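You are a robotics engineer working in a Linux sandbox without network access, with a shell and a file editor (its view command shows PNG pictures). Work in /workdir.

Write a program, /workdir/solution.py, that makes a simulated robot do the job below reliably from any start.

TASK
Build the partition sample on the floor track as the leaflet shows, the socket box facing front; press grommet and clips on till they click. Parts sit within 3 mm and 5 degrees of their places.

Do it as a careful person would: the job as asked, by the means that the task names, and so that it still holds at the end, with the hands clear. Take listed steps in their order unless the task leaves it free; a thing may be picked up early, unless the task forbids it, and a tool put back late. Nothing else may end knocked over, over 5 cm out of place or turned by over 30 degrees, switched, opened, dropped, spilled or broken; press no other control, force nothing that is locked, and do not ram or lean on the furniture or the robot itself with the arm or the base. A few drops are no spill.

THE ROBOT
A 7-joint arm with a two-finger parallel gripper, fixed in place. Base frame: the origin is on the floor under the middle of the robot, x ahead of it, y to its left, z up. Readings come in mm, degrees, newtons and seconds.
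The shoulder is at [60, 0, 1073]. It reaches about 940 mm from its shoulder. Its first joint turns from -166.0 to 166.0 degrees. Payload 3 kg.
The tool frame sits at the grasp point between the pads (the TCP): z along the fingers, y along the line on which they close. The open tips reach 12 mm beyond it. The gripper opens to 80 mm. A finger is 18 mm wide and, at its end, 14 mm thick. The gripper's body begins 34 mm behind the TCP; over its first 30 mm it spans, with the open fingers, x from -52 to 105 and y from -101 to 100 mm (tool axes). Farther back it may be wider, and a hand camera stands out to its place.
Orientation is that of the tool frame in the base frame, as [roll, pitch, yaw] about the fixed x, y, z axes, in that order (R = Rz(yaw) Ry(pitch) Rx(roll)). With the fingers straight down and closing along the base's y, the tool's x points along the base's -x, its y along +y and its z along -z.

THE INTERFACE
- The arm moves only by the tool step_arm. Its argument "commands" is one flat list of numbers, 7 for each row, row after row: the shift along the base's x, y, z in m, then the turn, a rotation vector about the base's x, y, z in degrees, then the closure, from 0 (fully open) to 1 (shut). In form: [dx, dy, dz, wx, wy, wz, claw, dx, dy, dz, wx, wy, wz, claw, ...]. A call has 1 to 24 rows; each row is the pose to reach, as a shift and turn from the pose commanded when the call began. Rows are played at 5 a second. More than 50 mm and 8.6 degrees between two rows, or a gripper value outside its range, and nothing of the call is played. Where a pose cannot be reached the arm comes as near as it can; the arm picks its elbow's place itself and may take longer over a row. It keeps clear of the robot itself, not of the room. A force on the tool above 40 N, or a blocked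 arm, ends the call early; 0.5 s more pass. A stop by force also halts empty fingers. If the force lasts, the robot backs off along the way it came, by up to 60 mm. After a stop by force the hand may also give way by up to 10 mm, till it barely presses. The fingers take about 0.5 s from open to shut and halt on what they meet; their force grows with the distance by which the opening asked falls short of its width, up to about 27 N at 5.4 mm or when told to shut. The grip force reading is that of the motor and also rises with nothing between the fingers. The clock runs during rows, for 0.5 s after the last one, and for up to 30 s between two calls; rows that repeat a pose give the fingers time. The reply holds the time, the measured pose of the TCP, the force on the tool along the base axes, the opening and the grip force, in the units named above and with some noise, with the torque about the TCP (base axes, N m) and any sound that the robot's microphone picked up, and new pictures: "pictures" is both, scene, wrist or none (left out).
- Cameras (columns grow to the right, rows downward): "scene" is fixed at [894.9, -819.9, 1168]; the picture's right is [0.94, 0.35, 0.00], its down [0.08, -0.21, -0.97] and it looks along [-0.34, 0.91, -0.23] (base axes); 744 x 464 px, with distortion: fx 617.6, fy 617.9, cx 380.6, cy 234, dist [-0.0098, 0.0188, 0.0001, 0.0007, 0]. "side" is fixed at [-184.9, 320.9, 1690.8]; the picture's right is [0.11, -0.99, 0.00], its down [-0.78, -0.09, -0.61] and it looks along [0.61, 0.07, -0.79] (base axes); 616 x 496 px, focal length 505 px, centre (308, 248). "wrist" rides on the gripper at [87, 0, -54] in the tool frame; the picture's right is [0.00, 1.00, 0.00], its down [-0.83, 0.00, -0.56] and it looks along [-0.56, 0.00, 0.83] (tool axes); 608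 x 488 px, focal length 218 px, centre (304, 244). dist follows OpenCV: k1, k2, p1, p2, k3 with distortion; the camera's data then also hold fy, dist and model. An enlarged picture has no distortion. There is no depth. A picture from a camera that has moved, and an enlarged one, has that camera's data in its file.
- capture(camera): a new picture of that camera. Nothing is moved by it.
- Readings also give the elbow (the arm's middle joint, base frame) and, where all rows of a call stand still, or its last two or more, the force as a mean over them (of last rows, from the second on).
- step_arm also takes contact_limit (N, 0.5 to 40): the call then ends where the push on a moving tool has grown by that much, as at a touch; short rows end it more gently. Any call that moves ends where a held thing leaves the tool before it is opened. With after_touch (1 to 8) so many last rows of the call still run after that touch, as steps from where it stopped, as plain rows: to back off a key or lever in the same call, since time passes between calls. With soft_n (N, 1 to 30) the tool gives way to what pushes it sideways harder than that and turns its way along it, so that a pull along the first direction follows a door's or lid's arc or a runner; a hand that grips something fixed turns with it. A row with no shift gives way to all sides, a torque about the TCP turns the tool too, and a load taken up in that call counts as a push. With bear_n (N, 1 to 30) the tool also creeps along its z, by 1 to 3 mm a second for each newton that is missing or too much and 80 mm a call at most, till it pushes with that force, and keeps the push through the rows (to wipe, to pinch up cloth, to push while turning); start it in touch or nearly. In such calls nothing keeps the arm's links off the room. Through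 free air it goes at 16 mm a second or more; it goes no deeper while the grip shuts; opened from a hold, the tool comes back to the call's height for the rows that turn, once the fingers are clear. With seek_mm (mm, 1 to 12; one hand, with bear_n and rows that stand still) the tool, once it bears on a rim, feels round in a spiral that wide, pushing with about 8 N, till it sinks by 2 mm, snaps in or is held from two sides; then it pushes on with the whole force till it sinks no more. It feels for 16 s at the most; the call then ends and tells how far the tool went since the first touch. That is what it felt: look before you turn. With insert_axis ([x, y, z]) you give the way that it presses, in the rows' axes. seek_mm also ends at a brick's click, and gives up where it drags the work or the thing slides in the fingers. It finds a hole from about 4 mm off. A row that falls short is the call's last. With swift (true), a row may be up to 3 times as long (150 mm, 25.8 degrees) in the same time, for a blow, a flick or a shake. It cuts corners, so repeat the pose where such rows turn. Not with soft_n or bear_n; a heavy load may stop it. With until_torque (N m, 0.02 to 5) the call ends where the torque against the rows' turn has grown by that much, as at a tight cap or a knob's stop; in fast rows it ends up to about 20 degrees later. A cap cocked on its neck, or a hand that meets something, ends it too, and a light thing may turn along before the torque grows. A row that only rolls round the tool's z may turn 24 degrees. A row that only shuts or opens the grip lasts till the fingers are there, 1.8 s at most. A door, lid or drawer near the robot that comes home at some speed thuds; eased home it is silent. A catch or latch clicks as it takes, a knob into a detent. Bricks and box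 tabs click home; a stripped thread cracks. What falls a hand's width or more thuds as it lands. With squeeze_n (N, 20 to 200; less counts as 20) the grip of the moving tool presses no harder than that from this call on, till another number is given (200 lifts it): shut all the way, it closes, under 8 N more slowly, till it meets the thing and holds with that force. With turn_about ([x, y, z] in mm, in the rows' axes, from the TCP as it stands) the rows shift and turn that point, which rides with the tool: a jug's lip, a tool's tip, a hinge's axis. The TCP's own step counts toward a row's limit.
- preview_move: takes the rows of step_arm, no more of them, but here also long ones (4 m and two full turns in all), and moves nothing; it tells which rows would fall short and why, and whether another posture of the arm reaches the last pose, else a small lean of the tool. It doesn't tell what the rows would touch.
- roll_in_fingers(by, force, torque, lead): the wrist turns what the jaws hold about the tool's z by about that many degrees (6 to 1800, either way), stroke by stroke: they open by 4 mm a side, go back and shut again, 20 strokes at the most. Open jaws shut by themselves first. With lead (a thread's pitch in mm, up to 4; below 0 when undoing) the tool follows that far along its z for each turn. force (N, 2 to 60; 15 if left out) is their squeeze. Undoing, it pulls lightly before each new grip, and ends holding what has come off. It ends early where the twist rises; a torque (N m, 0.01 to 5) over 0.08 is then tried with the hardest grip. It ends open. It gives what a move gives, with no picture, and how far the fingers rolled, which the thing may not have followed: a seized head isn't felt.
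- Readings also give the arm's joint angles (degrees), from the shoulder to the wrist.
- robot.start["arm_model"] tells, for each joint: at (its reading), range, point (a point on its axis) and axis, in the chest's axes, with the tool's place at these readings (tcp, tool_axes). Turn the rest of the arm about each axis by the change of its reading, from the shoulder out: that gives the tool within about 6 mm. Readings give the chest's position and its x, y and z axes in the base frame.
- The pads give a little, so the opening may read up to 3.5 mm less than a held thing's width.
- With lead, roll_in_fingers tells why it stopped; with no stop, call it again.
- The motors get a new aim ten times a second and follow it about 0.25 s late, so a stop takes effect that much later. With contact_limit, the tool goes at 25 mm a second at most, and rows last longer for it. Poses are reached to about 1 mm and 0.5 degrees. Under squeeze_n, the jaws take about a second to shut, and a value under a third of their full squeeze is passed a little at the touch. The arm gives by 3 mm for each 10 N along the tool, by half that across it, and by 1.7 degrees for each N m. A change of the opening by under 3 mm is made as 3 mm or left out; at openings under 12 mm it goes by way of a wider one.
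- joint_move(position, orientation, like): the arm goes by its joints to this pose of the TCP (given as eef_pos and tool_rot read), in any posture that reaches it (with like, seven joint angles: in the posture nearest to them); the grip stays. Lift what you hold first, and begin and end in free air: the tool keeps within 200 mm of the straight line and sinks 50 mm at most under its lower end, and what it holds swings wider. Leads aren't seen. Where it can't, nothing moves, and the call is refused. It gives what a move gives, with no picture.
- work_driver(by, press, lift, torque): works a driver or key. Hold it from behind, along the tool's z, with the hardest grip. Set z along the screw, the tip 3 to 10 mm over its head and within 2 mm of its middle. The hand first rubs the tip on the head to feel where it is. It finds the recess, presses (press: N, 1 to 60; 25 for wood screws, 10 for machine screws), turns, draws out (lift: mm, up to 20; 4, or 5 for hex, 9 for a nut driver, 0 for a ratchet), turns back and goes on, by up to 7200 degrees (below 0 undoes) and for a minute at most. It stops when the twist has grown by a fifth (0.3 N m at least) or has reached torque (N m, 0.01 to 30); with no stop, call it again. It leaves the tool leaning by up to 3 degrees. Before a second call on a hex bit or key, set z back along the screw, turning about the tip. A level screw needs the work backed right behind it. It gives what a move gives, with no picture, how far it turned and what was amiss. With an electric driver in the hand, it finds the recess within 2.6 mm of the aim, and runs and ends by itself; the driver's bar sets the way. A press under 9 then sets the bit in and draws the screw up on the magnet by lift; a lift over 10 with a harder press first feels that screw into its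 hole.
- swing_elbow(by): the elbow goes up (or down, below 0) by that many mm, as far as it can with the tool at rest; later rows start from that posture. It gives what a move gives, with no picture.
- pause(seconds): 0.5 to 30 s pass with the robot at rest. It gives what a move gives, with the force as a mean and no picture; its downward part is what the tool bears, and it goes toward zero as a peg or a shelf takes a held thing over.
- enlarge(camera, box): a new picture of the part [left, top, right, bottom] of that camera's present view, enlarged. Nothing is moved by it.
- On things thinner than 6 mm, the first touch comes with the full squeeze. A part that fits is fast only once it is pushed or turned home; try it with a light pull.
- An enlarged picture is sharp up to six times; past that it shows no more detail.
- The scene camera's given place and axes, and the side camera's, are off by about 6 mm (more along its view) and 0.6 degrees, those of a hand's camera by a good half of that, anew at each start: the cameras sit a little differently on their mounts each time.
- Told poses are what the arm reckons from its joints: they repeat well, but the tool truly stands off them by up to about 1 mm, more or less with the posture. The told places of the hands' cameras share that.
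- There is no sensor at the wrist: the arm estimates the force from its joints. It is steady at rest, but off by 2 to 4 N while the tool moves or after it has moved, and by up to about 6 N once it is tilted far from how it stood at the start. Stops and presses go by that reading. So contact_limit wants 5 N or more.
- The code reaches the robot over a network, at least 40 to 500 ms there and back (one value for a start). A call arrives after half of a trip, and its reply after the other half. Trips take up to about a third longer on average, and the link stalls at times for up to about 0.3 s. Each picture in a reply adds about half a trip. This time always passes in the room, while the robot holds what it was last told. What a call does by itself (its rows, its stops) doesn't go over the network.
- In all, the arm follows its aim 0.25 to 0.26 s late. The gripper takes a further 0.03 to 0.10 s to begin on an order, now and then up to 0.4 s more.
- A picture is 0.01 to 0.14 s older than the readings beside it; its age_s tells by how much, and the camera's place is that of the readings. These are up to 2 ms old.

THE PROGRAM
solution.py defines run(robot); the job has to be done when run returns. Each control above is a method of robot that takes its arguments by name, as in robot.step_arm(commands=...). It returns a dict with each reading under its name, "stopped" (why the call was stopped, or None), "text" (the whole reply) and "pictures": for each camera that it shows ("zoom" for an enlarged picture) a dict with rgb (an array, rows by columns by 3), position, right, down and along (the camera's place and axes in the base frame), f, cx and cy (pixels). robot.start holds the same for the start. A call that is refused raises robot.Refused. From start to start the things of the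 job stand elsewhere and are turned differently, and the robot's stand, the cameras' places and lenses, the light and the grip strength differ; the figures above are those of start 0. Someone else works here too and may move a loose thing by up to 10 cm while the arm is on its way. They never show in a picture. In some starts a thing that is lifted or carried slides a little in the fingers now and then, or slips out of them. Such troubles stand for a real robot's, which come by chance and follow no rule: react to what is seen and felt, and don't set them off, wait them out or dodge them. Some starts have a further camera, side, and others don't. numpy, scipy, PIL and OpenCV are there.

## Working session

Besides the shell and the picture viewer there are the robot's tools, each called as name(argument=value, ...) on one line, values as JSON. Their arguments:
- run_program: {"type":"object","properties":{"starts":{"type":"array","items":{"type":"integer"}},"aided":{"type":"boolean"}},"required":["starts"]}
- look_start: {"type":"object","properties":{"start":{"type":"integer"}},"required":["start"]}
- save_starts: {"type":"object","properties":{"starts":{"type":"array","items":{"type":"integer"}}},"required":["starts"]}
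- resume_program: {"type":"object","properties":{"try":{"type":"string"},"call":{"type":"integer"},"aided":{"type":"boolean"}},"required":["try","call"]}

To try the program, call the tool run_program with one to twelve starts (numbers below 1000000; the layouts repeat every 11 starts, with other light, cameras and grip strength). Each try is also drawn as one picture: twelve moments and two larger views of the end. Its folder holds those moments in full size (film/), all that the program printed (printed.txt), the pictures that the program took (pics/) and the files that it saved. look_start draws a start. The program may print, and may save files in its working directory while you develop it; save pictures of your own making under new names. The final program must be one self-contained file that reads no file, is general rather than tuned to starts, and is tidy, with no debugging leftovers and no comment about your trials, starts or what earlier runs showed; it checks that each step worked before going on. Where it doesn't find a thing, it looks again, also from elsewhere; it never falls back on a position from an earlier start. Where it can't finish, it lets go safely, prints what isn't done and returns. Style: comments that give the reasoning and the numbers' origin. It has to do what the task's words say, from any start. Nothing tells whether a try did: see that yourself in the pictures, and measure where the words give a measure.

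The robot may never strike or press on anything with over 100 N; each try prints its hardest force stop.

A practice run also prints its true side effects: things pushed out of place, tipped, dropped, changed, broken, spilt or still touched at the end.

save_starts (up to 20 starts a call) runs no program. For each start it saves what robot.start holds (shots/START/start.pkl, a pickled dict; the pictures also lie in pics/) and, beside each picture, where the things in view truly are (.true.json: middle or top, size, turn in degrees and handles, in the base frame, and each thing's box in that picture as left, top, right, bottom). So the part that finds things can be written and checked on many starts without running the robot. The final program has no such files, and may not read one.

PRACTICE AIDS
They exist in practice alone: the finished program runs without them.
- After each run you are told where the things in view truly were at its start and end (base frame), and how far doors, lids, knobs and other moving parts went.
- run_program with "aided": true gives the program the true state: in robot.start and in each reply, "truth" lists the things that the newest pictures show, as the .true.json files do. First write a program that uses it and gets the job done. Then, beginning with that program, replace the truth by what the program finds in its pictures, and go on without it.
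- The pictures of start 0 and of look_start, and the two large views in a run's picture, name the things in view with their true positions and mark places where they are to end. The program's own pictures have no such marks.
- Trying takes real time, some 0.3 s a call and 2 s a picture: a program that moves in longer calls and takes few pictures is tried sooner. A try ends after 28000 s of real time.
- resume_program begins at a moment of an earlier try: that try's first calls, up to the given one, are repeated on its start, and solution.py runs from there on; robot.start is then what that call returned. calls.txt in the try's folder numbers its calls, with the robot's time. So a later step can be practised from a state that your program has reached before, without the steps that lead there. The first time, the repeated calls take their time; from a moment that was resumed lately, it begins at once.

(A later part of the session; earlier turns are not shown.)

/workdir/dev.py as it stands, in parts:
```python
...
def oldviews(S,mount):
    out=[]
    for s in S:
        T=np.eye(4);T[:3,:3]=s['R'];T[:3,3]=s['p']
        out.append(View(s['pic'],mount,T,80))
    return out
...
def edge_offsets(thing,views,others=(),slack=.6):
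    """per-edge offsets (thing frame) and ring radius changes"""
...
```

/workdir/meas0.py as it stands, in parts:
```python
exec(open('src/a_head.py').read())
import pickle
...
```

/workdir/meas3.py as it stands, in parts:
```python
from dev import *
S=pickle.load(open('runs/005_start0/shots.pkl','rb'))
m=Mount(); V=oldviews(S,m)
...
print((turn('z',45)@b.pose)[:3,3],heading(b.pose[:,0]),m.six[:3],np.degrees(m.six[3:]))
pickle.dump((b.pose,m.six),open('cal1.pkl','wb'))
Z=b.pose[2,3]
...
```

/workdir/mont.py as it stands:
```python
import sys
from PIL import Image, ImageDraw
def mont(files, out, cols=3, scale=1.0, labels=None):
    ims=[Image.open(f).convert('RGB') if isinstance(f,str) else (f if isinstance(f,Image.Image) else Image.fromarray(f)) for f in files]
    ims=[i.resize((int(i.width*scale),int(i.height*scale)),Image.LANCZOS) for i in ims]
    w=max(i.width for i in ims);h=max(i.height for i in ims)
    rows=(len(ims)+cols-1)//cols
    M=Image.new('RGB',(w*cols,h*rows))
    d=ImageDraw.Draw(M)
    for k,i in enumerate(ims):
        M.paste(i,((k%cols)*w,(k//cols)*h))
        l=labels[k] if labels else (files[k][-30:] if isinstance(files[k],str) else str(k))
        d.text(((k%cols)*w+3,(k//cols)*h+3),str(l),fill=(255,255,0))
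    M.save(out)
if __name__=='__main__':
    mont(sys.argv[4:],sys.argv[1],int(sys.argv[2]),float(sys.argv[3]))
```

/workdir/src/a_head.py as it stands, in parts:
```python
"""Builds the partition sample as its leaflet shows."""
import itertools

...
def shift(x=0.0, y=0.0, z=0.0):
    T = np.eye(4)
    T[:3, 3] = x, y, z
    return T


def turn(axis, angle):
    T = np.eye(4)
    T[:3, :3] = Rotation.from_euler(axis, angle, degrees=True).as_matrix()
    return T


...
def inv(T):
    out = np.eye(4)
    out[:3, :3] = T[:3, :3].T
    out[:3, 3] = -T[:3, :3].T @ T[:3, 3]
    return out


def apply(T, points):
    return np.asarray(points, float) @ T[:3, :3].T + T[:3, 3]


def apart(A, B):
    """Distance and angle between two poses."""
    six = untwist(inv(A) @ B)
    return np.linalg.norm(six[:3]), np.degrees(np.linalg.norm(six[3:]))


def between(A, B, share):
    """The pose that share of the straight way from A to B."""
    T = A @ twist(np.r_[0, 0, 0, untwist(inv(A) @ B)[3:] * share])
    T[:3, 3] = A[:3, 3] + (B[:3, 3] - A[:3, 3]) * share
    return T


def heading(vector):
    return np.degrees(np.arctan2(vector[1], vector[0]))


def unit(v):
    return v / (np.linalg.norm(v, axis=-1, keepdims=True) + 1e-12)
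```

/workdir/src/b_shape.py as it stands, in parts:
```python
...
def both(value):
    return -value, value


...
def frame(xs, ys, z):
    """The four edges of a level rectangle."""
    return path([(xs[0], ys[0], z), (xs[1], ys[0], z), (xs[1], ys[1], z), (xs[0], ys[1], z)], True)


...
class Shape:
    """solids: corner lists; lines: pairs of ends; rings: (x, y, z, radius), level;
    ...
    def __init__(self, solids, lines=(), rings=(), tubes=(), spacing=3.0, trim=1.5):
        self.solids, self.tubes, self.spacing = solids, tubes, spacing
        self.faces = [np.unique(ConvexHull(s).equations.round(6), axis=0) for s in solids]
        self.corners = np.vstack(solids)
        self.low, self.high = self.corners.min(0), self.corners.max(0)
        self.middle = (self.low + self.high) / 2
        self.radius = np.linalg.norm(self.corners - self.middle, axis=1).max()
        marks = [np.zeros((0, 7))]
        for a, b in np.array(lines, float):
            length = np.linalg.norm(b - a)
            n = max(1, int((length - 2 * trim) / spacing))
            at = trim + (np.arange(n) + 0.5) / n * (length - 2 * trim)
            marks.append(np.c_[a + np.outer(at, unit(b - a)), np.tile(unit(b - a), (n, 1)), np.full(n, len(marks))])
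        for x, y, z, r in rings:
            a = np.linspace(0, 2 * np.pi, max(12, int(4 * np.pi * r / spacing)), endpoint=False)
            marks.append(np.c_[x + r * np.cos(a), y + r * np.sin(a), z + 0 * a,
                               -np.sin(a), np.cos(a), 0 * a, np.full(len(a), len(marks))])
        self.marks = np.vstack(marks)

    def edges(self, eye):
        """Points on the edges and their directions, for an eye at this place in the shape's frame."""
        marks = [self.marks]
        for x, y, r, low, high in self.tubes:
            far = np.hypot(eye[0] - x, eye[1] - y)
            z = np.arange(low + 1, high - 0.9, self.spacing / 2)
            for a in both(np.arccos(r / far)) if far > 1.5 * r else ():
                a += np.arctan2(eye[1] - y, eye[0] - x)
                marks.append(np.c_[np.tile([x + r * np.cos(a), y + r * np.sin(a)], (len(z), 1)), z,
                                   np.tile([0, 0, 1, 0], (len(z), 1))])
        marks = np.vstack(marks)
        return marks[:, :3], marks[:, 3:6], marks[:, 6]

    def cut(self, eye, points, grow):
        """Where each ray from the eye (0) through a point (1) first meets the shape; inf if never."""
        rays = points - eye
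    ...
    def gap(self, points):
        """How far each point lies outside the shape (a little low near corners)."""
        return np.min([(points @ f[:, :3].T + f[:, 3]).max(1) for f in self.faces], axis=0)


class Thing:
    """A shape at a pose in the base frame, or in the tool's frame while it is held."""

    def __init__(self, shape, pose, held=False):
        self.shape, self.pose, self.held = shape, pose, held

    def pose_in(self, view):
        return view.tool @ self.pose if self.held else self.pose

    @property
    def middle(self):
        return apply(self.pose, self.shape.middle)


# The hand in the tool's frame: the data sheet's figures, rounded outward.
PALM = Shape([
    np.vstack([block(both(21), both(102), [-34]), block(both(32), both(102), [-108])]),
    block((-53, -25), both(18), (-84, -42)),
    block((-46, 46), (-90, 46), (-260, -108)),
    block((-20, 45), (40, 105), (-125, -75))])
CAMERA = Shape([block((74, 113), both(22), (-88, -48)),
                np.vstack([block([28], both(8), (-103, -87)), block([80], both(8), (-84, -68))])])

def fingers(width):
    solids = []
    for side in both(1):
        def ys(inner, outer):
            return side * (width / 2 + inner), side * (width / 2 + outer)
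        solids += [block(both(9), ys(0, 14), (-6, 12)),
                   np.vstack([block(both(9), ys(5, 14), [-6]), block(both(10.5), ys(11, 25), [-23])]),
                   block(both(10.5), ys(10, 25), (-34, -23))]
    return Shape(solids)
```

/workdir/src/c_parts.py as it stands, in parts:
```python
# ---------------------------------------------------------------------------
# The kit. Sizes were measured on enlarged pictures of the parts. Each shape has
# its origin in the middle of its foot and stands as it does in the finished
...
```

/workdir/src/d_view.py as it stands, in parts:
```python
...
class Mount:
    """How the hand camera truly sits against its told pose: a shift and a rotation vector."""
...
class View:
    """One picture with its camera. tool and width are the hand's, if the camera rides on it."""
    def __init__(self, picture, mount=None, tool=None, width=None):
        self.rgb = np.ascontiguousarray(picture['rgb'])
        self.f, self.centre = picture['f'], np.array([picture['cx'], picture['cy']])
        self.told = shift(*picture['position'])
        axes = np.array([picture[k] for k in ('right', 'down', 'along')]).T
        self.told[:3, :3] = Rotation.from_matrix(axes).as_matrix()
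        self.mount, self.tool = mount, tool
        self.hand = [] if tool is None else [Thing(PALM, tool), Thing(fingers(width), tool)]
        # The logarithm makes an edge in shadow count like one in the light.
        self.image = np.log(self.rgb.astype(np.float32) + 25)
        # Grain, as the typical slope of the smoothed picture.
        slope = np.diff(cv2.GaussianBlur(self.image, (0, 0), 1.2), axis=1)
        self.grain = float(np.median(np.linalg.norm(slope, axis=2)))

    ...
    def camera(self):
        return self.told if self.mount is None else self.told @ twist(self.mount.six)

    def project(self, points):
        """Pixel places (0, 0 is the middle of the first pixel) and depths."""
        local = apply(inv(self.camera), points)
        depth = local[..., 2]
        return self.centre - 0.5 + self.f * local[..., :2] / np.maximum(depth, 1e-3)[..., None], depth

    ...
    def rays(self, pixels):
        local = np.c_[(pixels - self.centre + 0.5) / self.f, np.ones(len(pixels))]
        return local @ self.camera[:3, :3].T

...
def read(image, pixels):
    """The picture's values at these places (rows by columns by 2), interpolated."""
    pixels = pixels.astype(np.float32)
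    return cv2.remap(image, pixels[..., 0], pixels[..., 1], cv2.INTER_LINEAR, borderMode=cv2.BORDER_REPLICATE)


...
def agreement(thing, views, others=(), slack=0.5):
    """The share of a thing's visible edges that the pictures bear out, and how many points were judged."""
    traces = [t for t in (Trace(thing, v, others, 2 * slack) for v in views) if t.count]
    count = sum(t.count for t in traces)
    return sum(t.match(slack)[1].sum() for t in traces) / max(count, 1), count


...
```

View /workdir/v/a.png

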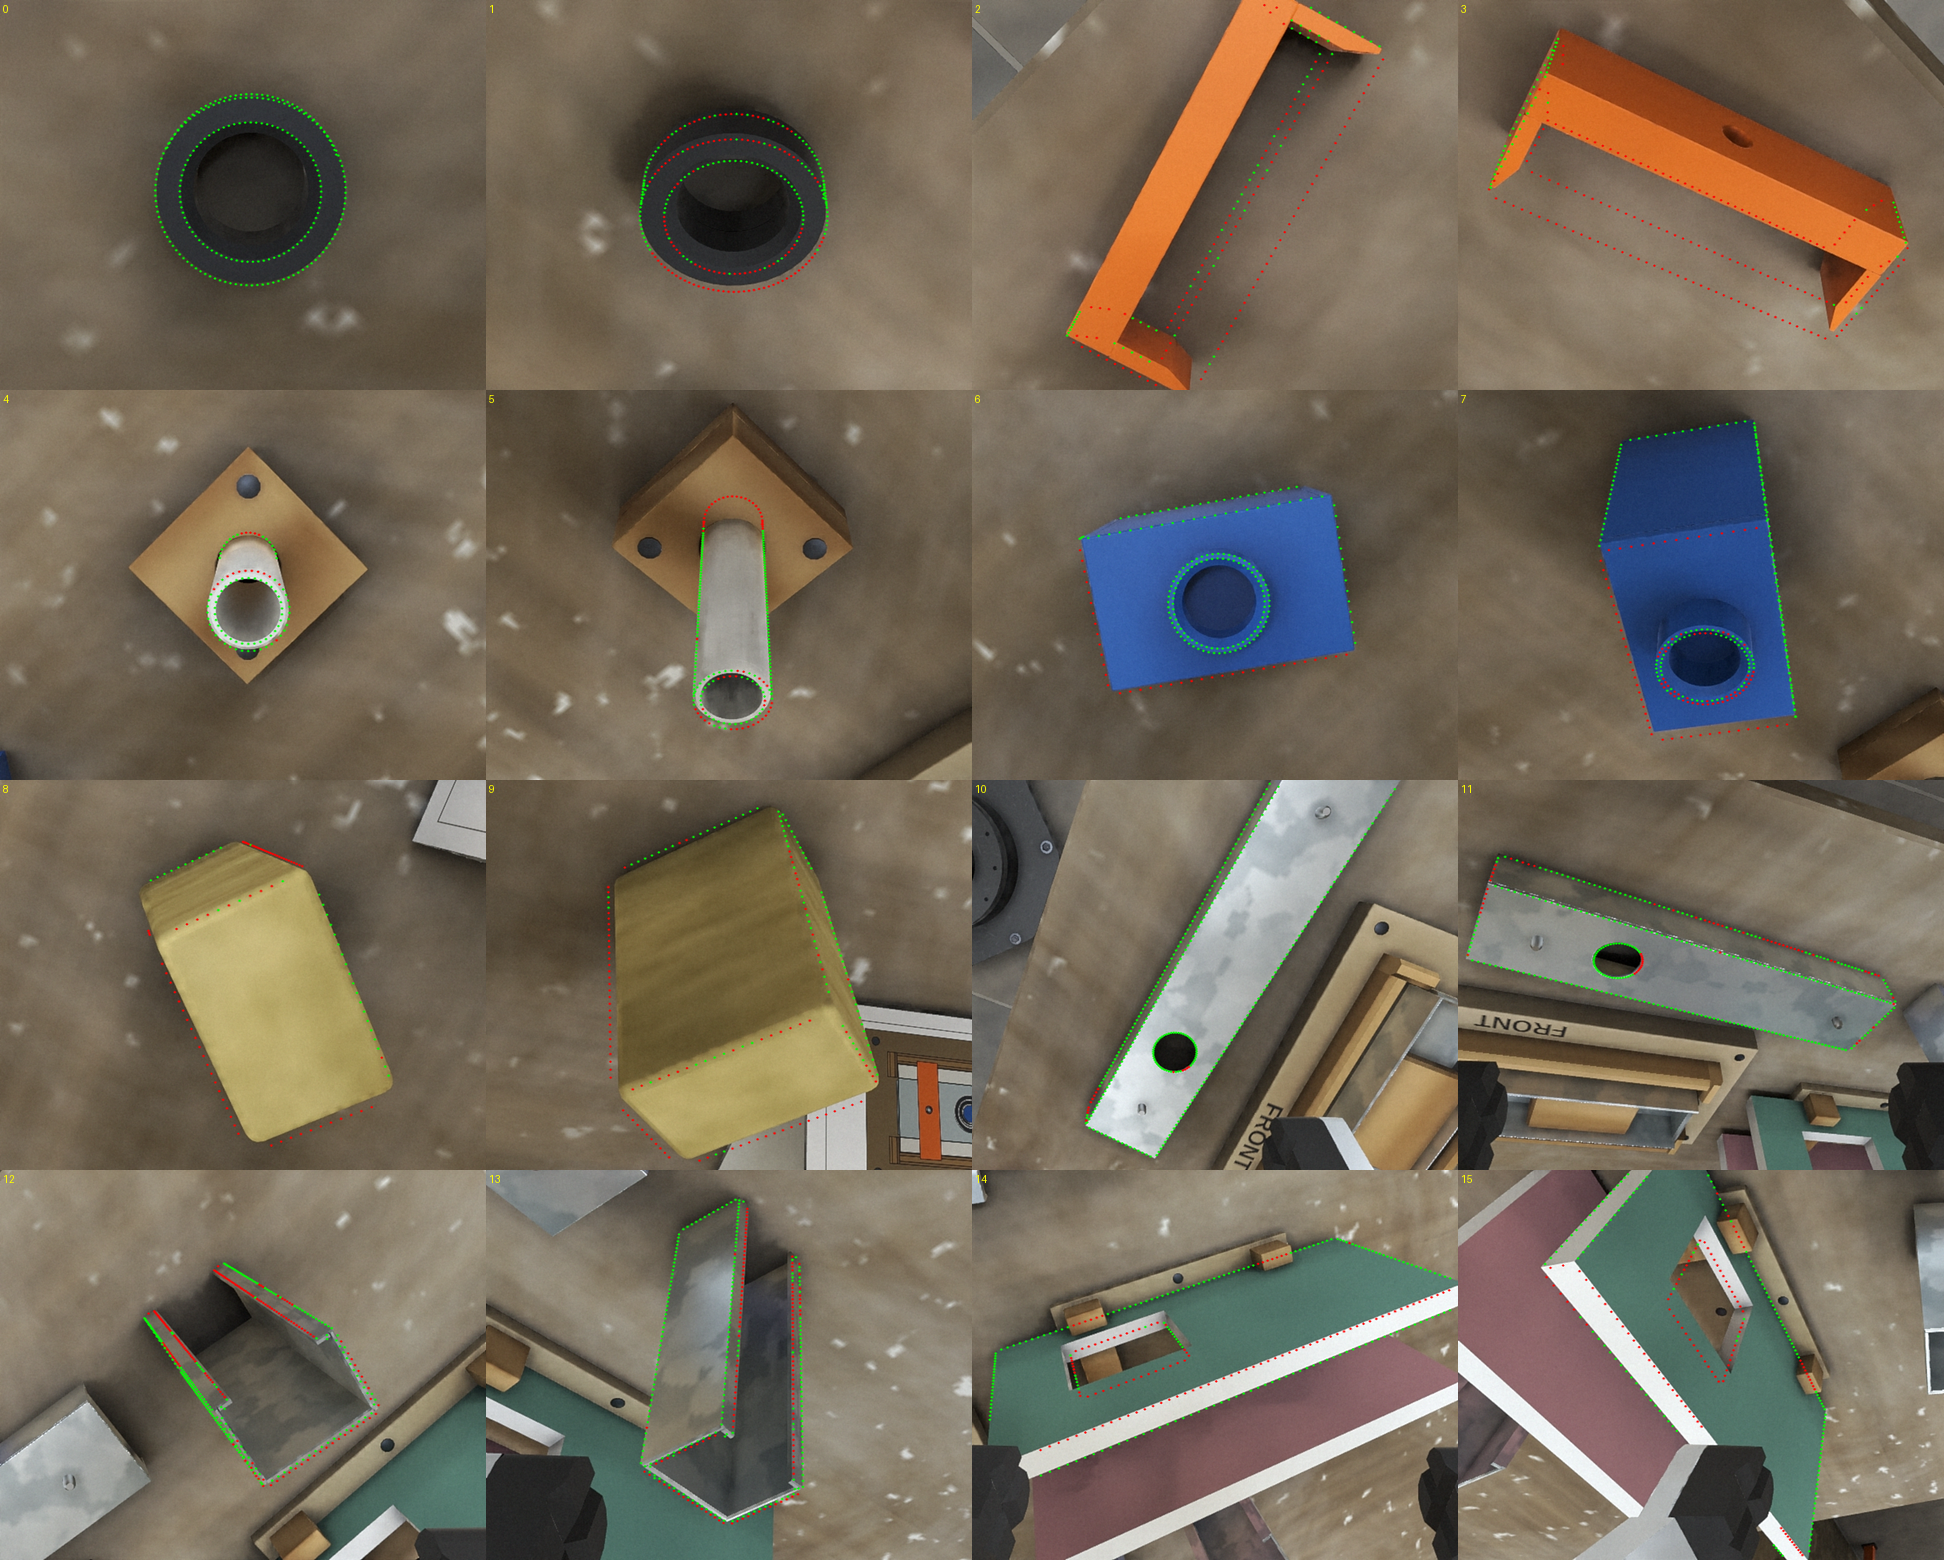

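```bash
cd /workdir; cat > meas4.py <<'EOF'
from dev import *
S=pickle.load(open('runs/005_start0/shots.pkl','rb'))
m=Mount(); V=oldviews(S,m)
pose,m.six=pickle.load(open('cal1.pkl','rb'))
Z=739.5
P=lambda x,y,z,a: shift(x,y,z)@turn('z',a)
T={'grommet':(P(476,179.5,Z,0),[40,41,42]),'clip':(P(380,161.5,Z+11,-118)@turn('y',90)@shift(0,0,-15.5),[43,44,45]),'conduit':(P(598,173,Z+8,0),[46,47,48]),'box':(P(700,51,Z,100),[49,50,51]),
'wool':(P(785,283,Z,-178),[52,53,54]),'head':(P(248,383,Z,-51),[55,56,57]),'stud':(P(109,526,Z,-143),[58,59,60]),'green':(P(186,646,Z+8,-45),[61,62,63])}
ims=[]
for k,(p,ix) in T.items():
    th=Thing(SHAPES[k],p); vv=[V[i] for i in ix]
    fit([(th,inv(p)@shift(*p[:3,3]),[5,5,3,0,0,3])],vv,slacks=(2,1.5,1,.7,.5),wobble=.3)
    print(k,th.middle,heading(th.pose[:,1])-90,agreement(th,vv))
    if k!='green': edge_offsets(th,vv,slack=1 if k in('wool','grommet','clip') else .6)
    else:
        v=vv[0]
        for v,pts in ((vv[0],[(112,219),(241,176),(272,222),(121,275)]),):
            r=v.rays(np.array(pts,float))@th.pose[:3,:3]; e=apply(inv(th.pose),v.camera[:3,3]); print(e+r*((-6.25-e[1])/r[:,1])[:,None])
b=Thing(Shape(BASE.solids,frame(both(165),both(70),0)),pose)
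edge_offsets(b,[v for i,v in enumerate(V[:40]) if i%5],slack=1.5)
EOF
time python3 meas4.py | grep -v unseen | sed 's/  */ /g'
```

```text
grommet [476.5 179.86 747.37] -5.9504714343461274e-05 (np.float64(0.9031970067705384), 753)
1 ring [-0. -0. 16.] r=17.50 -> [-0.01 0.05 15.92] r=17.53 n 327 w 0.96 mad 0.04
2 ring [-0. 0. 16.] r=13.00 -> [-0.02 0.06 15.98] r=12.97 n 243 w 0.88 mad 0.03
3 ring [-0. -0. 7.] r=17.50 -> [ 0.06 -0.02 6.9 ] r=17.52 n 151 w 0.91 mad 0.05
clip [380.91 161.85 750.32] -118.39088425942403 (np.float64(0.766953309497985), 652)
1 line [ -0. -44.4 0. ] x -> [ -0. -44.66 0.09] n 10 w 0.95 mad 0.00
2 line [ -0. -44.4 31. ] x -> [ -0. -44.55 30.81] n 20 w 0.95 mad 0.02
3 line [-0. 44.4 31. ] x -> [-0. 44.65 31.16] n 20 w 0.96 mad 0.02
4 line [-0. 44.4 0. ] x -> [-0. 44.59 0.56] n 20 w 0.93 mad 0.01
5 line [-11. -44.4 15.5] z -> [-10.4 -44.51 15.5 ] n 37 w 0.95 mad 0.05
6 line [-11. -0. 31.] y -> [-11.09 -0. 31.18] n 127 w 0.93 mad 0.05
7 line [-11. 44.4 15.5] z -> [-10.32 44.6 15.5 ] n 40 w 0.95 mad 0.06
8 line [-11. 41.8 4. ] z -> [-10.45 41.83 4.01] n 8 w 0.95 mad 0.04
9 line [-11. 40.2 14.5] z -> [-10.39 40.55 14.5 ] n 15 w 0.96 mad 0.03
10 line [-11. 0. 21.] y -> [-10.7 0. 20.33] n 117 w 0.78 mad 0.05
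11 line [-11. -40.2 14.5] z -> [-10.58 -40.44 14.5 ] n 15 w 0.97 mad 0.02
12 line [-11. -41.8 4. ] z -> [-10.95 -41.7 3.96] n 9 w 0.97 mad 0.04
13 line [ 11. -44.4 15.5] z -> [ 11.02 -44.56 15.5 ] n 14 w 0.96 mad 0.04
14 line [11. -0. 31.] y -> [11.46 -0. 31.25] n 84 w 0.92 mad 0.03
15 line [11. 44.4 15.5] z -> [11.01 44.68 15.5 ] n 14 w 0.94 mad 0.02
16 line [11. 41.8 4. ] z -> [10.97 41.57 3.91] n 6 w 0.94 mad 0.01
17 line [11. 40.2 14.5] z -> [11.09 40.36 14.5 ] n 10 w 0.93 mad 0.03
18 line [11. 0. 21.] y -> [11.27 0. 20.48] n 38 w 0.80 mad 0.03
19 line [ 11. -40.2 14.5] z -> [ 10.99 -40.36 14.5 ] n 5 w 0.98 mad 0.01
20 line [ 11. -41.8 4. ] z -> [ 11.11 -41.71 3.96] n 9 w 0.97 mad 0.07
21 ring [ 0. -0. 31.] r=3.00 -> [-0.07 0.26 31.21] r=3.16 n 34 w 0.95 mad 0.02
conduit [598.2 174.05 791.99] -0.007413854265536202 (np.float64(0.7175207059205154), 525)
1 ring [ 0. 0. 90.] r=10.00 -> [-0.02 -0.12 89.88] r=9.99 n 123 w 0.75 mad 0.16
2 ring [ 0. 0. 90.] r=8.20 -> [-0.02 -0.12 90.6 ] r=7.89 n 102 w 0.82 mad 0.12
3 ring [0. 0. 0.] r=10.00 -> [ 0.67 -0.14 -0.11] r=10.24 n 64 w 0.28 mad 0.27
box [700.27 51.41 780.4 ] -259.8030170544132 (np.float64(0.7574576145069781), 746)
2 line [37. -0. 0.] y -> [36.27 -0. 0.3 ] n 14 w 0.40 mad 0.02
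3 line [ 0. 23.5 0. ] x -> [ 0. 23.42 1.11] n 46 w 0.91 mad 0.18
4 line [-37. 0. 0.] y -> [-37.21 0. -0.08] n 14 w 0.41 mad 0.25
5 line [ -0. -23.5 74. ] x -> [ 0. -23.29 74.29] n 69 w 0.94 mad 0.08
6 line [37. -0. 74.] y -> [37.25 0. 73.46] n 42 w 0.84 mad 0.09
7 line [ 0. 23.5 74. ] x -> [-0. 23.62 73.66] n 69 w 0.92 mad 0.06
8 line [-37. 0. 74.] y -> [-36.82 0. 73.26] n 42 w 0.74 mad 0.06
9 line [-37. -23.5 37. ] z -> [-37. -23.5 37. ] n 23 w 0.96 mad 0.04
10 line [-37. 23.5 37. ] z -> [-36.54 23.52 37. ] n 25 w 0.96 mad 0.03
11 line [ 37. -23.5 37. ] z -> [ 37.01 -23.53 37. ] n 23 w 0.97 mad 0.02
12 line [37. 23.5 37. ] z -> [36.42 23.69 37. ] n 46 w 0.96 mad 0.03
13 ring [-0. 0. 85.] r=14.00 -> [ 0.21 -0.29 85. ] r=14.10 n 174 w 0.70 mad 0.15
14 ring [ 0. -0. 85.] r=12.70 -> [ 0.18 -0.35 84.83] r=12.78 n 159 w 0.70 mad 0.11
wool [785.2 282.57 790.65] -178.42210450597207 (np.float64(0.4983638398230186), 434)
1 line [ -0. -23. 0.] x -> [ -0. -22.36 0.21] n 20 w 0.74 mad 0.16
2 line [36.5 -0. 0. ] y -> [35.8 0. 0.13] n 22 w 0.63 mad 0.28
3 line [ 0. 23. 0.] x -> [ 0. 22.95 0.04] n 20 w 0.58 mad 0.37
5 line [ -0. -23. 107.] x -> [ -0. -23.22 108.23] n 60 w 0.64 mad 0.16
6 line [ 36.5 -0. 107. ] y -> [ 36.46 -0. 106.38] n 33 w 0.89 mad 0.10
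7 line [ 0. 23. 107.] x -> [ 0. 22.19 106.73] n 60 w 0.76 mad 0.12
8 line [-36.5 0. 107. ] y -> [-35.98 0. 107.74] n 33 w 0.95 mad 0.08
9 line [-36.5 -23. 53.5] z -> [-35.8 -22.5 53.5] n 31 w 0.56 mad 0.10
10 line [-36.5 23. 53.5] z -> [-36.23 22.85 53.5 ] n 31 w 0.23 mad 1.08
11 line [ 36.5 -23. 53.5] z -> [ 36.6 -21.23 53.5 ] n 91 w 0.77 mad 0.06
12 line [36.5 23. 53.5] z -> [36.65 22.31 53.5 ] n 33 w 0.59 mad 0.12
head [247.65 383.9 758.58] -50.870164138827136 (np.float64(0.7309089083799287), 904)
1 line [ -0. -26.4 26. ] x -> [ -0. -26.38 25.23] n 242 w 0.86 mad 0.05
2 line [131. -0. 26.] y -> [131.57 -0. 24.86] n 48 w 0.74 mad 0.04
3 line [ 0. 26.4 26. ] x -> [-0. 26.87 25.44] n 243 w 0.89 mad 0.05
4 line [-131. 0. 26.] y -> [-130.53 0. 25.41] n 16 w 0.35 mad 0.04
5 line [-131. -26.4 13. ] z -> [-130.75 -26.01 13. ] n 7 w 0.65 mad 0.03
7 line [131. -26.4 13. ] z -> [131.71 -26.1 13. ] n 14 w 0.41 mad 0.08
8 line [131. 26.4 13. ] z -> [131.58 26.39 13. ] n 1 w 0.53 mad 0.04
9 line [ -0. -26.4 0. ] x -> [ -0. -26.64 0.32] n 165 w 0.67 mad 0.12
11 ring [55.5 0. 26. ] r=13.50 -> [55.88 0.34 24.82] r=13.14 n 168 w 0.69 mad 0.12
stud [109.36 527.22 804.21] -143.08751889995486 (np.float64(0.5949517823010881), 1077)
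1 line [17.5 18. 65. ] z -> [17.82 17.04 65. ] n 153 w 0.47 mad 0.06
2 line [17.5 24. 65. ] z -> [17.83 24.16 65. ] n 153 w 0.68 mad 0.07
3 line [-17.5 24. 65. ] z -> [-17.2 24.26 65. ] n 102 w 0.81 mad 0.02
4 line [-17.5 -24. 65. ] z -> [-17.47 -23.96 65. ] n 51 w 0.67 mad 0.04
5 line [ 17.5 -24. 65. ] z -> [ 17.69 -23.93 65. ] n 153 w 0.64 mad 0.04
6 line [ 17.5 -18. 65. ] z -> [ 17.72 -16.86 65. ] n 153 w 0.40 mad 0.06
7 line [17.5 21. 0. ] y -> [17.68 21. 0.06] n 3 w 0.54 mad 0.45
8 line [ 0. 24. 0.] x -> [ 0. 24.22 1.76] n 26 w 0.69 mad 0.05
10 line [ -0. -24. 0.] x -> [ -0. -23.77 0.05] n 13 w 0.89 mad 0.03
11 line [ 17.5 -21. 0. ] y -> [ 17.18 -21. -0.05] n 3 w 0.64 mad 0.14
12 line [ 17.5 21. 130. ] y -> [ 17.51 21. 129.66] n 3 w 0.92 mad 0.08
13 line [ 0. 24. 130.] x -> [ 0. 24.06 129.74] n 39 w 0.68 mad 0.08
14 line [-17.5 0. 130. ] y -> [-16.5 0. 131.3] n 54 w 0.84 mad 0.06
15 line [ -0. -24. 130.] x -> [ -0. -24.1 129.75] n 39 w 0.73 mad 0.27
16 line [ 17.5 -21. 130. ] y -> [ 17.3 -21. 129.76] n 3 w 0.89 mad 0.06
17 line [ 16.3 20.4 130. ] y -> [ 16.13 20.4 130.59] n 3 w 0.72 mad 0.08
18 line [ 0. 22.8 130. ] x -> [ 0. 22.83 129.86] n 36 w 0.91 mad 0.07
19 line [-16.3 0. 130. ] y -> [-16.59 0. 128.93] n 51 w 0.67 mad 0.14
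20 line [ -0. -22.8 130. ] x -> [ -0. -22.52 130.54] n 36 w 0.78 mad 0.04
21 line [ 16.3 -20.4 130. ] y -> [ 16.03 -20.4 130.57] n 3 w 0.62 mad 0.08
green [186.57 645.84 815.23] -45.092129283922716 (np.float64(0.7177663280737968), 780)
[[89.32 -6.25 27.91]
 [20.07 -6.25 29.46]
 [22.33 -6.25 91.98]
 [90.42 -6.25 89.84]]
1 line [ -0. -70. 0.] x -> [ 0. -70.13 -1.23] n 190 w 0.70 mad 0.16
3 line [ 0. 70. 0.] x -> [ 0. 70.25 -0.03] n 155 w 0.85 mad 0.07
4 line [-165. 0. 0.] y -> [-165.39 0. -0.04] n 45 w 0.72 mad 0.04
real	0m2.078s
user	0m1.933s
sys	0m0.336s
```

```bash
cd /workdir; cat > m5.py <<'EOF'
from dev import *
import json
def basepose(s):
    for c in ['scene','side','wrist']:
        for t in json.load(open(f'shots/{s}/pics/000_{c}.true.json'))['things']:
            if t['name'].startswith('green'): return shift(*t['centre'][:2],740)@turn('z',t['yaw'])@shift(325,-8,0)
ims=[]
for s in range(20):
    st=pickle.load(open(f'shots/{s}/start.pkl','rb')); p=st['pictures']['scene']; b=basepose(s)
    hit=p['position']+p['along']*(850-p['position'][2])/p['along'][2]
    print(s,b[:2,3],apply(inv(b),hit)[:2],'az',round(heading(b[:2,3]-[60,0])),round(heading(hit[:2]-[60,0])),round(heading(np.array(st['eef_pos'][:2])-[60,0])),{c:list(q.keys())[8:] for c,q in st['pictures'].items() if c=='wrist'})
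    for c in ('scene','side'):
      if (s,c) in ((1,'scene'),(5,'side'),(10,'scene'),(9,'side'),(1,'side'),(5,'scene')):
        v=View(st['pictures'][c]); im=v.rgb.copy()
        for x in range(-300,201,100):
            for y in range(-200,201,100):
                px=v.project([x,y,740])[0]; cv2.circle(im,tuple(int(a) for a in px),2,(255,0,0),-1); 
                if y==0 or x==-100: cv2.putText(im,f'{x},{y}',tuple(int(a) for a in px),0,.35,(255,255,0))
        ims.append(im)
mont(ims,'v/a.png',3,.85)
EOF
python3 m5.py
```

```text
0 [410.15 410.53] [-17.29  31.68] az 50 51 -7 {'wrist': ['rgb']}
1 [250. 530.] [-64.54  29.81] az 70 77 47 {'wrist': ['rgb']}
2 [ 551.53 -339.15] [-19.25  51.69] az -35 -34 -78 {'wrist': ['rgb']}
3 [410.15 480.53] [-161.83   31.33] az 54 67 63 {'wrist': ['rgb']}
4 [481.15 551.53] [ 38.26 -32.88] az 53 50 84 {'wrist': ['rgb']}
5 [481.15 410.53] [119.49 -65.35] az 44 31 64 {'wrist': ['rgb']}
6 [410.15 480.53] [ 61.26 -95.08] az 54 49 54 {'wrist': ['rgb']}
7 [480. 100.] [-11.74  44.26] az 13 14 -32 {'wrist': ['rgb']}
8 [339.15 551.53] [  95.48 -100.77] az 63 56 40 {'wrist': ['rgb']}
9 [339.15 480.53] [133.06  30.17] az 60 46 27 {'wrist': ['rgb']}
10 [339.15 551.53] [167.69 -61.84] az 63 48 57 {'wrist': ['rgb']}
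11 [410.15 410.53] [ 73.29 -14.75] az 50 42 21 {'wrist': ['rgb']}
12 [250. 530.] [-5.73 54.33] az 70 72 64 {'wrist': ['rgb']}
13 [ 551.53 -339.15] [ 96.09 -37.26] az -35 -44 -42 {'wrist': ['rgb']}
14 [410.15 480.53] [-244.32   17.96] az 54 74 4 {'wrist': ['rgb']}
15 [481.15 551.53] [-51.38  47.83] az 53 56 48 {'wrist': ['rgb']}
16 [481.15 410.53] [166.37 -84.18] az 44 26 20 {'wrist': ['rgb']}
17 [410.15 480.53] [ 80.17 -53.76] az 54 46 8 {'wrist': ['rgb']}
18 [480. 100.] [119.72 -34.78] az 13 -3 -40 {'wrist': ['rgb']}
19 [339.15 551.53] [ 65.14 -81.89] az 63 59 54 {'wrist': ['rgb']}
```

View /workdir/v/a.png

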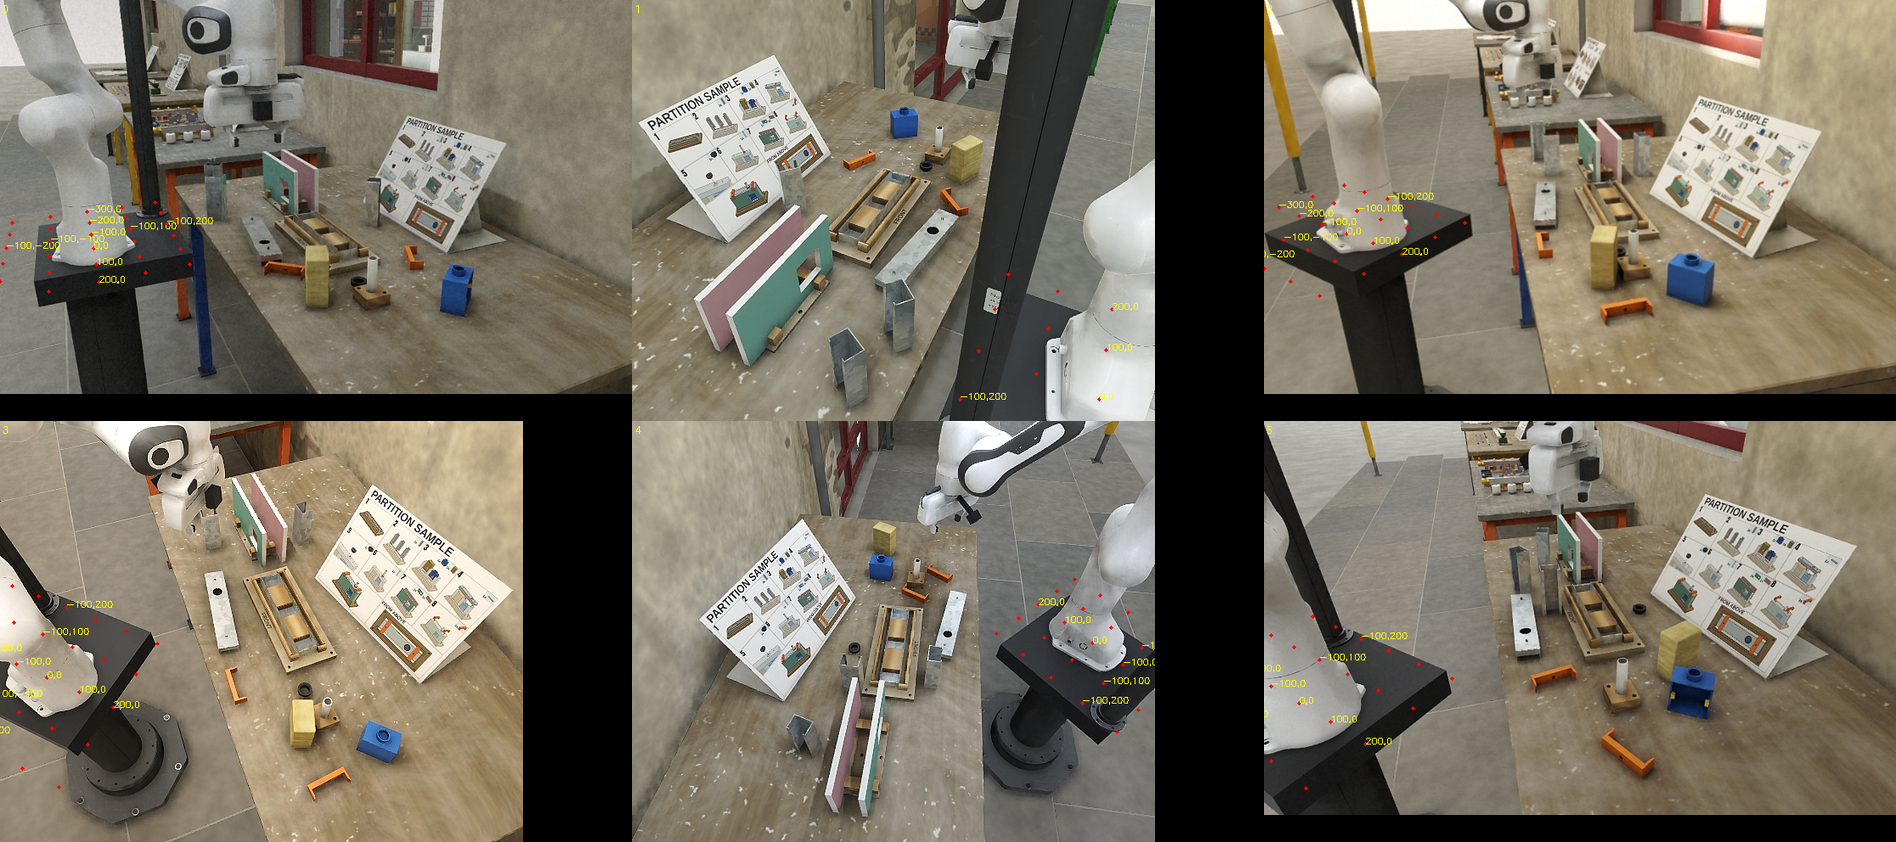

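```bash
cd /workdir; python3 - <<'EOF'
import re
p='src/b_shape.py'; s=open(p).read()
s=s.replace('''        self.marks = np.vstack(marks)

    def edges''','''        self.marks = np.vstack(marks)

    @functools.cached_property
    def skeleton(self):
        """Points along the solids' edges: two convex bodies can only meet at one of these."""
        points = []
        for solid in self.solids:
            hull = ConvexHull(solid)
            for face, corners in enumerate(hull.simplices):
                for k, other in enumerate(hull.neighbors[face]):
                    if other > face and hull.equations[face, :3] @ hull.equations[other, :3] < 0.999:
                        a, b = solid[np.delete(corners, k)]
                        length = np.linalg.norm(b - a)
                        points.append(np.linspace(a, b, 2 + int(length / max(4, length / 24))))
        return np.unique(np.vstack(points).round(2), axis=0)

    def edges''')
s=s.replace('''# The hand in the tool's frame''','''def clearance(things, others, enough=30.0):
    """The smallest gap between two sets of things, negative where they overlap; enough at the most."""
    least = enough
    for a, b in itertools.product(things, others):
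        if np.linalg.norm(a.middle - b.middle) > a.shape.radius + b.shape.radius + least:
            continue
        for one, two in ((a, b), (b, a)):
            points = apply(inv(two.pose) @ one.pose, one.shape.skeleton)
            points = points[((points > two.shape.low - max(least, 0)) & (points < two.shape.high + max(least, 0))).all(1)]
            if len(points):
                least = min(least, two.shape.gap(points).min())
    return least


def lowest(things):
    return min(apply(t.pose, t.shape.corners)[:, 2].min() for t in things)


# The hand in the tool's frame''')
s=s.replace('''def fingers(width):
    solids = []''','''@functools.lru_cache(maxsize=None)
def fingers(width):
    solids = []''')
s=s.replace('''    return Shape(solids)

''','''    return Shape(solids)


def hand_at(tool, width):
    return [Thing(shape, tool) for shape in (fingers(round(width)), PALM, CAMERA)]

''')
open(p,'w').write(s)
p='src/a_head.py'; s=open(p).read()
s=s.replace('import itertools','import functools\nimport itertools')
open(p,'w').write(s)
p='src/d_view.py'; s=open(p).read()
s=s.replace("[Thing(PALM, tool), Thing(fingers(width), tool)]","hand_at(tool, width)[:2]")
open(p,'w').write(s)
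EOF
cat > src/f_arm.py <<'EOF'
# ---------------------------------------------------------------------------
# The arm: its geometry, and the calls that move it.
# ---------------------------------------------------------------------------


def pointing_down(yaw, lean=0.0):
    """A tool whose camera looks toward yaw; lean above 0 lifts the camera and steepens its view."""
    return turn('z', yaw) @ np.diag([-1.0, 1, -1, 1]) @ turn('y', lean)


class Chain:
    """The joints as the robot describes them; all methods work on many postures at once."""

    def __init__(self, start):
        model = start['arm_model']
        chest = shift(*start['chest position'])
        chest[:3, :3] = np.array(start['chest axes']).T
        self.at = np.array(model['at'])
        self.points = apply(chest, model['point'])
        self.axes = unit(np.array(model['axis']) @ chest[:3, :3].T)
        self.tool = shift(*model['tcp'])
        self.tool[:3, :3] = Rotation.from_matrix(np.array(model['tool_axes']).T).as_matrix()
        self.tool = chest @ self.tool
        self.shoulder = self.points[0]
        # The robot picks its own elbow, so leave it room at every stop. The arm is fully
        # stretched with the fourth joint at 27 degrees.
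        self.low, self.high = (np.array(model['range']) + (9, -9)).T
        self.low[3] = 36

    def forward(self, joints):
        """The tool's poses, and the joints' points and axes."""
        n = len(joints)
        pose = np.tile(np.eye(4), (n, 1, 1))
        points, axes = np.zeros((n, 7, 3)), np.zeros((n, 7, 3))
        for i, angle in enumerate(np.radians(joints - self.at).T):
            points[:, i] = pose[:, :3, :3] @ self.points[i] + pose[:, :3, 3]
            axes[:, i] = pose[:, :3, :3] @ self.axes[i]
            cross = np.cross(np.eye(3), self.axes[i])
            step = np.tile(np.eye(4), (n, 1, 1))
            step[:, :3, :3] += np.sin(angle)[:, None, None] * cross + (1 - np.cos(angle))[:, None, None] * (cross @ cross)
            step[:, :3, 3] = self.points[i] - step[:, :3, :3] @ self.points[i]
            pose = pose @ step
        return pose @ self.tool, points, axes

    def solve(self, goals, near=None):
        """Postures with the elbow up for these tool poses, and which of them are reached."""
        goals = np.array(goals)
        if near is None:
            wrist = goals[:, :3, 3] - 200 * goals[:, :3, 2] - self.shoulder
            azimuth = heading(wrist.T)
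            roll = (azimuth - heading(goals[:, :3, 1].T) + 90 + 225) % 360 - 225
            joints = np.tile([0.0, 15, 0, 105, 0, 60, 0], (len(goals), 1))
            joints[:, 0], joints[:, 6] = azimuth, roll
        else:
            joints = np.array(np.broadcast_to(near, (len(goals), 7)), float)
        for step in range(45):
            joints = np.clip(joints, self.low, self.high)
            poses, points, axes = self.forward(joints)
            # A radian of turn counts like 300 mm of way.
            error = np.c_[goals[:, :3, 3] - poses[:, :3, 3], 300 * Rotation.from_matrix(
                goals[:, :3, :3] @ poses[:, :3, :3].transpose(0, 2, 1)).as_rotvec()]
            slopes = np.concatenate([np.cross(axes, poses[:, None, :3, 3] - points), 300 * axes], 2)
            ease = np.zeros_like(joints)
            if step < 30:
                ease[:, 2] = -0.3 * joints[:, 2]
                ease += 0.3 * (np.clip(joints, self.low + 15, self.high - 15) - joints)
            ease = np.radians(ease)
            rest = error - np.einsum('nj,njk->nk', ease, slopes)
            share = np.linalg.solve(slopes.transpose(0, 2, 1) @ slopes + 100 * np.eye(6), rest[..., None])
            change = np.degrees(ease + (slopes @ share)[..., 0])
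            joints = joints + change / np.maximum(1, np.abs(change).max(1, keepdims=True) / 25)
        return np.clip(joints, self.low, self.high), np.linalg.norm(error, axis=1) < 1

    def strain(self, joints):
        """0 for an easy posture, about 1 for each joint at its stop."""
        room = np.minimum(joints - self.low, self.high - joints)
        return (np.clip(1 - room / 25, 0, 1) ** 2).sum(-1) + (joints[..., 2] / 60) ** 2 + (joints[..., 4] / 120) ** 2

    def forearm(self, joints):
        """Middles of balls of 75 mm that hold the forearm and the wrist."""
        points = self.forward(np.atleast_2d(joints))[1]
        return np.stack([points[:, 4] + share * (points[:, 3] - points[:, 4]) for share in (0, 0.2, 0.4, 0.7)], 1)


class Arm:
    """Moves are given from the measured pose, so a call that stopped short leaves no error behind."""

    CAMERA_SEAT = shift(87, 0, -54) @ turn('y', -34.2) @ turn('z', 90)

    def __init__(self, robot):
        self.robot = robot
        self.chain = Chain(robot.start)
        self.mount = Mount()
        self.opening = 80.0
        self.heard = ''
        self.note(robot.start)
        self.lens = robot.start['pictures']['wrist']

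    def note(self, reply):
        self.pose = shift(*reply['eef_pos'])
        self.pose[:3, :3] = Rotation.from_euler('xyz', reply['tool_rot'], degrees=True).as_matrix()
        self.joints = np.array(reply['joint angles'])
        self.width, self.squeeze = reply['width'], reply['grasp_force']
        self.force, self.torque = np.array(reply['wrist_force']), np.array(reply['ft_torque'])
        self.stopped = reply['stopped']
        self.text = reply['text']
        trace('reply', {k: v for k, v in reply.items() if k not in KNOWN and v})  # DEV
        return reply

    def follow(self, poses, **options):
        """Plays these tool poses as rows; False if the robot stopped on the way."""
        poses = list(poses)
        while poses:
            rows, start = [], self.pose
            for pose in poses[:24]:
                rows += list((pose[:3, 3] - start[:3, 3]) / 1000)
                rows += list(Rotation.from_matrix(pose[:3, :3] @ start[:3, :3].T).as_rotvec(degrees=True))
                rows.append(1 - self.opening / 80)
            poses = poses[24:]
            self.note(self.robot.step_arm(commands=[float(v) for v in rows], **options))
            if self.stopped or 'out of reach' in self.text:
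                return False
        return True

    def line(self, goal, step=25.0, **options):
        """Goes straight to a pose, by step mm a row."""
        way, angle = apart(self.pose, goal)
        n = int(max(way / step, angle / min(6, step / 2))) + 1
        return self.follow([between(self.pose, goal, (i + 1) / n) for i in range(n)], **options)

    def settle(self, goal, within=0.2):
        """Takes out the last half millimetre that a move leaves."""
        for _ in range(3):
            way, angle = apart(self.pose, goal)
            if (way < within and angle < 0.15) or not self.line(goal):
                break

    def grip(self, opening):
        self.opening = float(np.clip(opening, 0, 80))
        self.follow([self.pose] * 3)

    def rest(self):
        """Lets the arm come to rest and returns the mean force on it."""
        self.note(self.robot.pause(seconds=0.5))
        return self.force

    def imagine(self, tool, width=None):
        """The view that the hand camera would have from a tool pose, without a picture."""
        camera = tool @ self.CAMERA_SEAT
        picture = dict(self.lens, position=camera[:3, 3], right=camera[:3, 0], down=camera[:3, 1], along=camera[:3, 2])
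        return View(picture, self.mount, tool, self.width if width is None else width)

    def photo(self, points=None):
        """A picture by the hand camera, enlarged to these points or else whole."""
        rows, columns = self.lens['rgb'].shape[:2]
        size = np.array([columns, rows])
        low, span = np.zeros(2), size
        if points is not None:
            pixels = np.clip(self.imagine(self.pose).project(points)[0], 0, size)
            # Enlarging is sharp up to six times; the margin covers the camera's seat.
            span = size * np.clip(((np.ptp(pixels, axis=0) + 14) / size).max(), 1 / 6, 1)
            low = np.clip((pixels.min(0) + pixels.max(0) - span) / 2, 0, size - span)
        reply = self.robot.enlarge(camera='wrist', box=[int(v) for v in np.r_[low, low + span]])
        view = View(reply['pictures']['zoom'], self.mount, self.pose, self.width)
        keep(view, reply)  # DEV
        return view


EOF
cat > src/z_dev.py <<'EOF'
import pickle, time  # DEV
KNOWN = {'text', 'time_s', 'eef_pos', 'tool_rot', 'wrist_force', 'ft_torque', 'width', 'grasp_force', 'joint angles', 'elbow', 'chest position', 'chest axes', 'pictures', 'truth', 'arm_model', "joints allow a turn about the tool's z of"}  # DEV
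KEPT = []  # DEV
np.set_printoptions(precision=2, suppress=True, linewidth=170)  # DEV
def trace(*a):  # DEV
    if a[0] != 'reply' or a[1]: print('   #', *a, flush=True)  # DEV
def keep(view, reply):  # DEV
    KEPT.append(1); view.number = len(KEPT)  # DEV
    pic = dict(reply['pictures']['zoom']); pic['rgb'] = cv2.imencode('.png', pic['rgb'])[1]  # DEV
    with open('views.pkl', 'ab') as f: pickle.dump((pic, view.tool, view.width, view.mount.six.copy() if view.mount else None, reply.get('truth')), f)  # DEV
EOF
python3 - <<'EOF'
p='src/d_view.py'; s=open(p).read()
old=s[s.index("        self.mount, self.tool = mount, tool"):s.index("    @property\n    def camera")]
new='''        self.mount, self.tool, self.width = mount, tool, width
        self.hand = [] if tool is None else hand_at(tool, width)[:2]

    @functools.cached_property
    def image(self):
        """The logarithm makes an edge in shadow count like one in the light."""
        return np.log(self.rgb.astype(np.float32) + 25)

    @functools.cached_property
    def grain(self):
        """The picture's noise, as the typical slope left after smoothing."""
        slope = np.diff(cv2.GaussianBlur(self.image, (0, 0), 1.2), axis=1)
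        return float(np.median(np.linalg.norm(slope, axis=2)))

'''
open(p,'w').write(s.replace(old,new))
EOF
cat >> dev.py <<'EOF'
def loadviews(d,mount=None):
    out=[]
    with open(glob.glob(f'/workdir/runs/{d}*/views.pkl')[0],'rb') as f:
        while True:
            try: pic,tool,width,six,truth=pickle.load(f)
            except EOFError: break
            pic['rgb']=cv2.imdecode(pic['rgb'],1)
            m=mount
            if m is None and six is not None: m=Mount(); m.six=six
            v=View(pic,m,tool,width); v.truth=truth; v.number=len(out)+1; out.append(v)
    return out
EOF
cat > build.sh <<'EOF'
#!/bin/bash
# build.sh [extra file]: concatenates the sources into solution.py
cd /workdir; cat src/*.py $1 > solution.py; python3 -c "import ast;ast.parse(open('solution.py').read())"
EOF
chmod +x build.sh
cat > t_ik.py <<'EOF'
from dev import *
st=pickle.load(open('shots/0/start.pkl','rb')); c=Chain(st)
for q,p in (([58.1,-2.5,-8.4,124.7,-0.4,58.1,-175.0],[400.1,399.6,1050.3]),([84.3,55.8,7.3,35.6,-6.0,89.0,-1.7],[100.0,779.4,1049.9]),([29.3,35.1,19.7,70.4,-10.6,96.3,3.5],[538.8,437.3,1050.3])):
    print(c.forward(np.array([q]))[0][0,:3,3]-p)
G=[shift(60+r,0,z)@pointing_down(y,l) for r,z,y,l in [(300,760,0,0),(600,900,90,0),(800,860,180,0),(600,900,-110,0),(600,900,-130,0),(900,860,0,-35),(900,860,180,35),(550,760,180,47),(550,760,90,47),(550,760,0,47),(550,760,-90,-30)]]
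t=time.time(); q,ok=c.solve(G); print(time.time()-t); print(np.c_[q,ok,c.strain(q)])
t=time.time(); q,ok=c.solve(G*50); print(time.time()-t)
w=st['pictures']['wrist']; T=shift(*st['eef_pos'])@pointing_down(0); print((T@Arm.CAMERA_SEAT).T, w['position'],w['right'],w['down'],w['along'])
a=hand_at(shift(0,0,60)@pointing_down(0),50); b=[Thing(BASE,np.eye(4))]; clearance(a,b); t=time.time(); print(clearance(a,b),time.time()-t,len(BASE.skeleton),len(PALM.skeleton))
EOF
python3 t_ik.py
```

```text
[-0.45 -0.04 -0.51]
[ 0.56  0.03 -0.06]
[-0.24  0.58  0.14]
0.020488262176513672
[[  -0.02   14.42    0.02  165.      0.01   -4.39   -0.02    0.      1.05]
 [  -0.     21.64    0.    116.21   -0.     42.16  -90.01    1.      0.  ]
 [   0.     66.96   -0.     43.04   -0.     70.01 -180.01    1.      0.56]
 [   4.68   21.71   -4.83  116.2     2.66   42.2   108.21    1.      0.87]
 [  38.19   27.89  -40.05  115.25   24.96   45.51  110.      0.      1.49]
 [   0.     76.35   -0.01   38.77    0.01   29.88   -0.01    1.      1.  ]
 [   0.     76.36   -0.01   38.75    0.01   29.89 -180.01    1.      1.04]
 [   0.03   43.27   -0.03  143.07   -0.03  -24.   -179.97    0.      1.05]
 [  11.71   40.13   -0.46  113.08  -58.48   56.83  -31.95    1.      0.24]
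 [   0.     56.99   -0.     77.55   -0.01   92.47   -0.01    1.      0.  ]
 [  45.88   44.75  -38.51  121.77   -6.14   28.71  110.      1.      1.41]]
0.1100606918334961
[[  -0.      1.     -0.      0.  ]
 [   0.83    0.      0.56    0.  ]
 [   0.56    0.     -0.83    0.  ]
 [ 398.5   -55.9  1070.8     1.  ]] [ 399.6  -55.6 1069.7] [-0.  1.  0.] [ 0.83 -0.    0.56] [ 0.56  0.   -0.83]
4.0 0.0005033016204833984 1692 816
```

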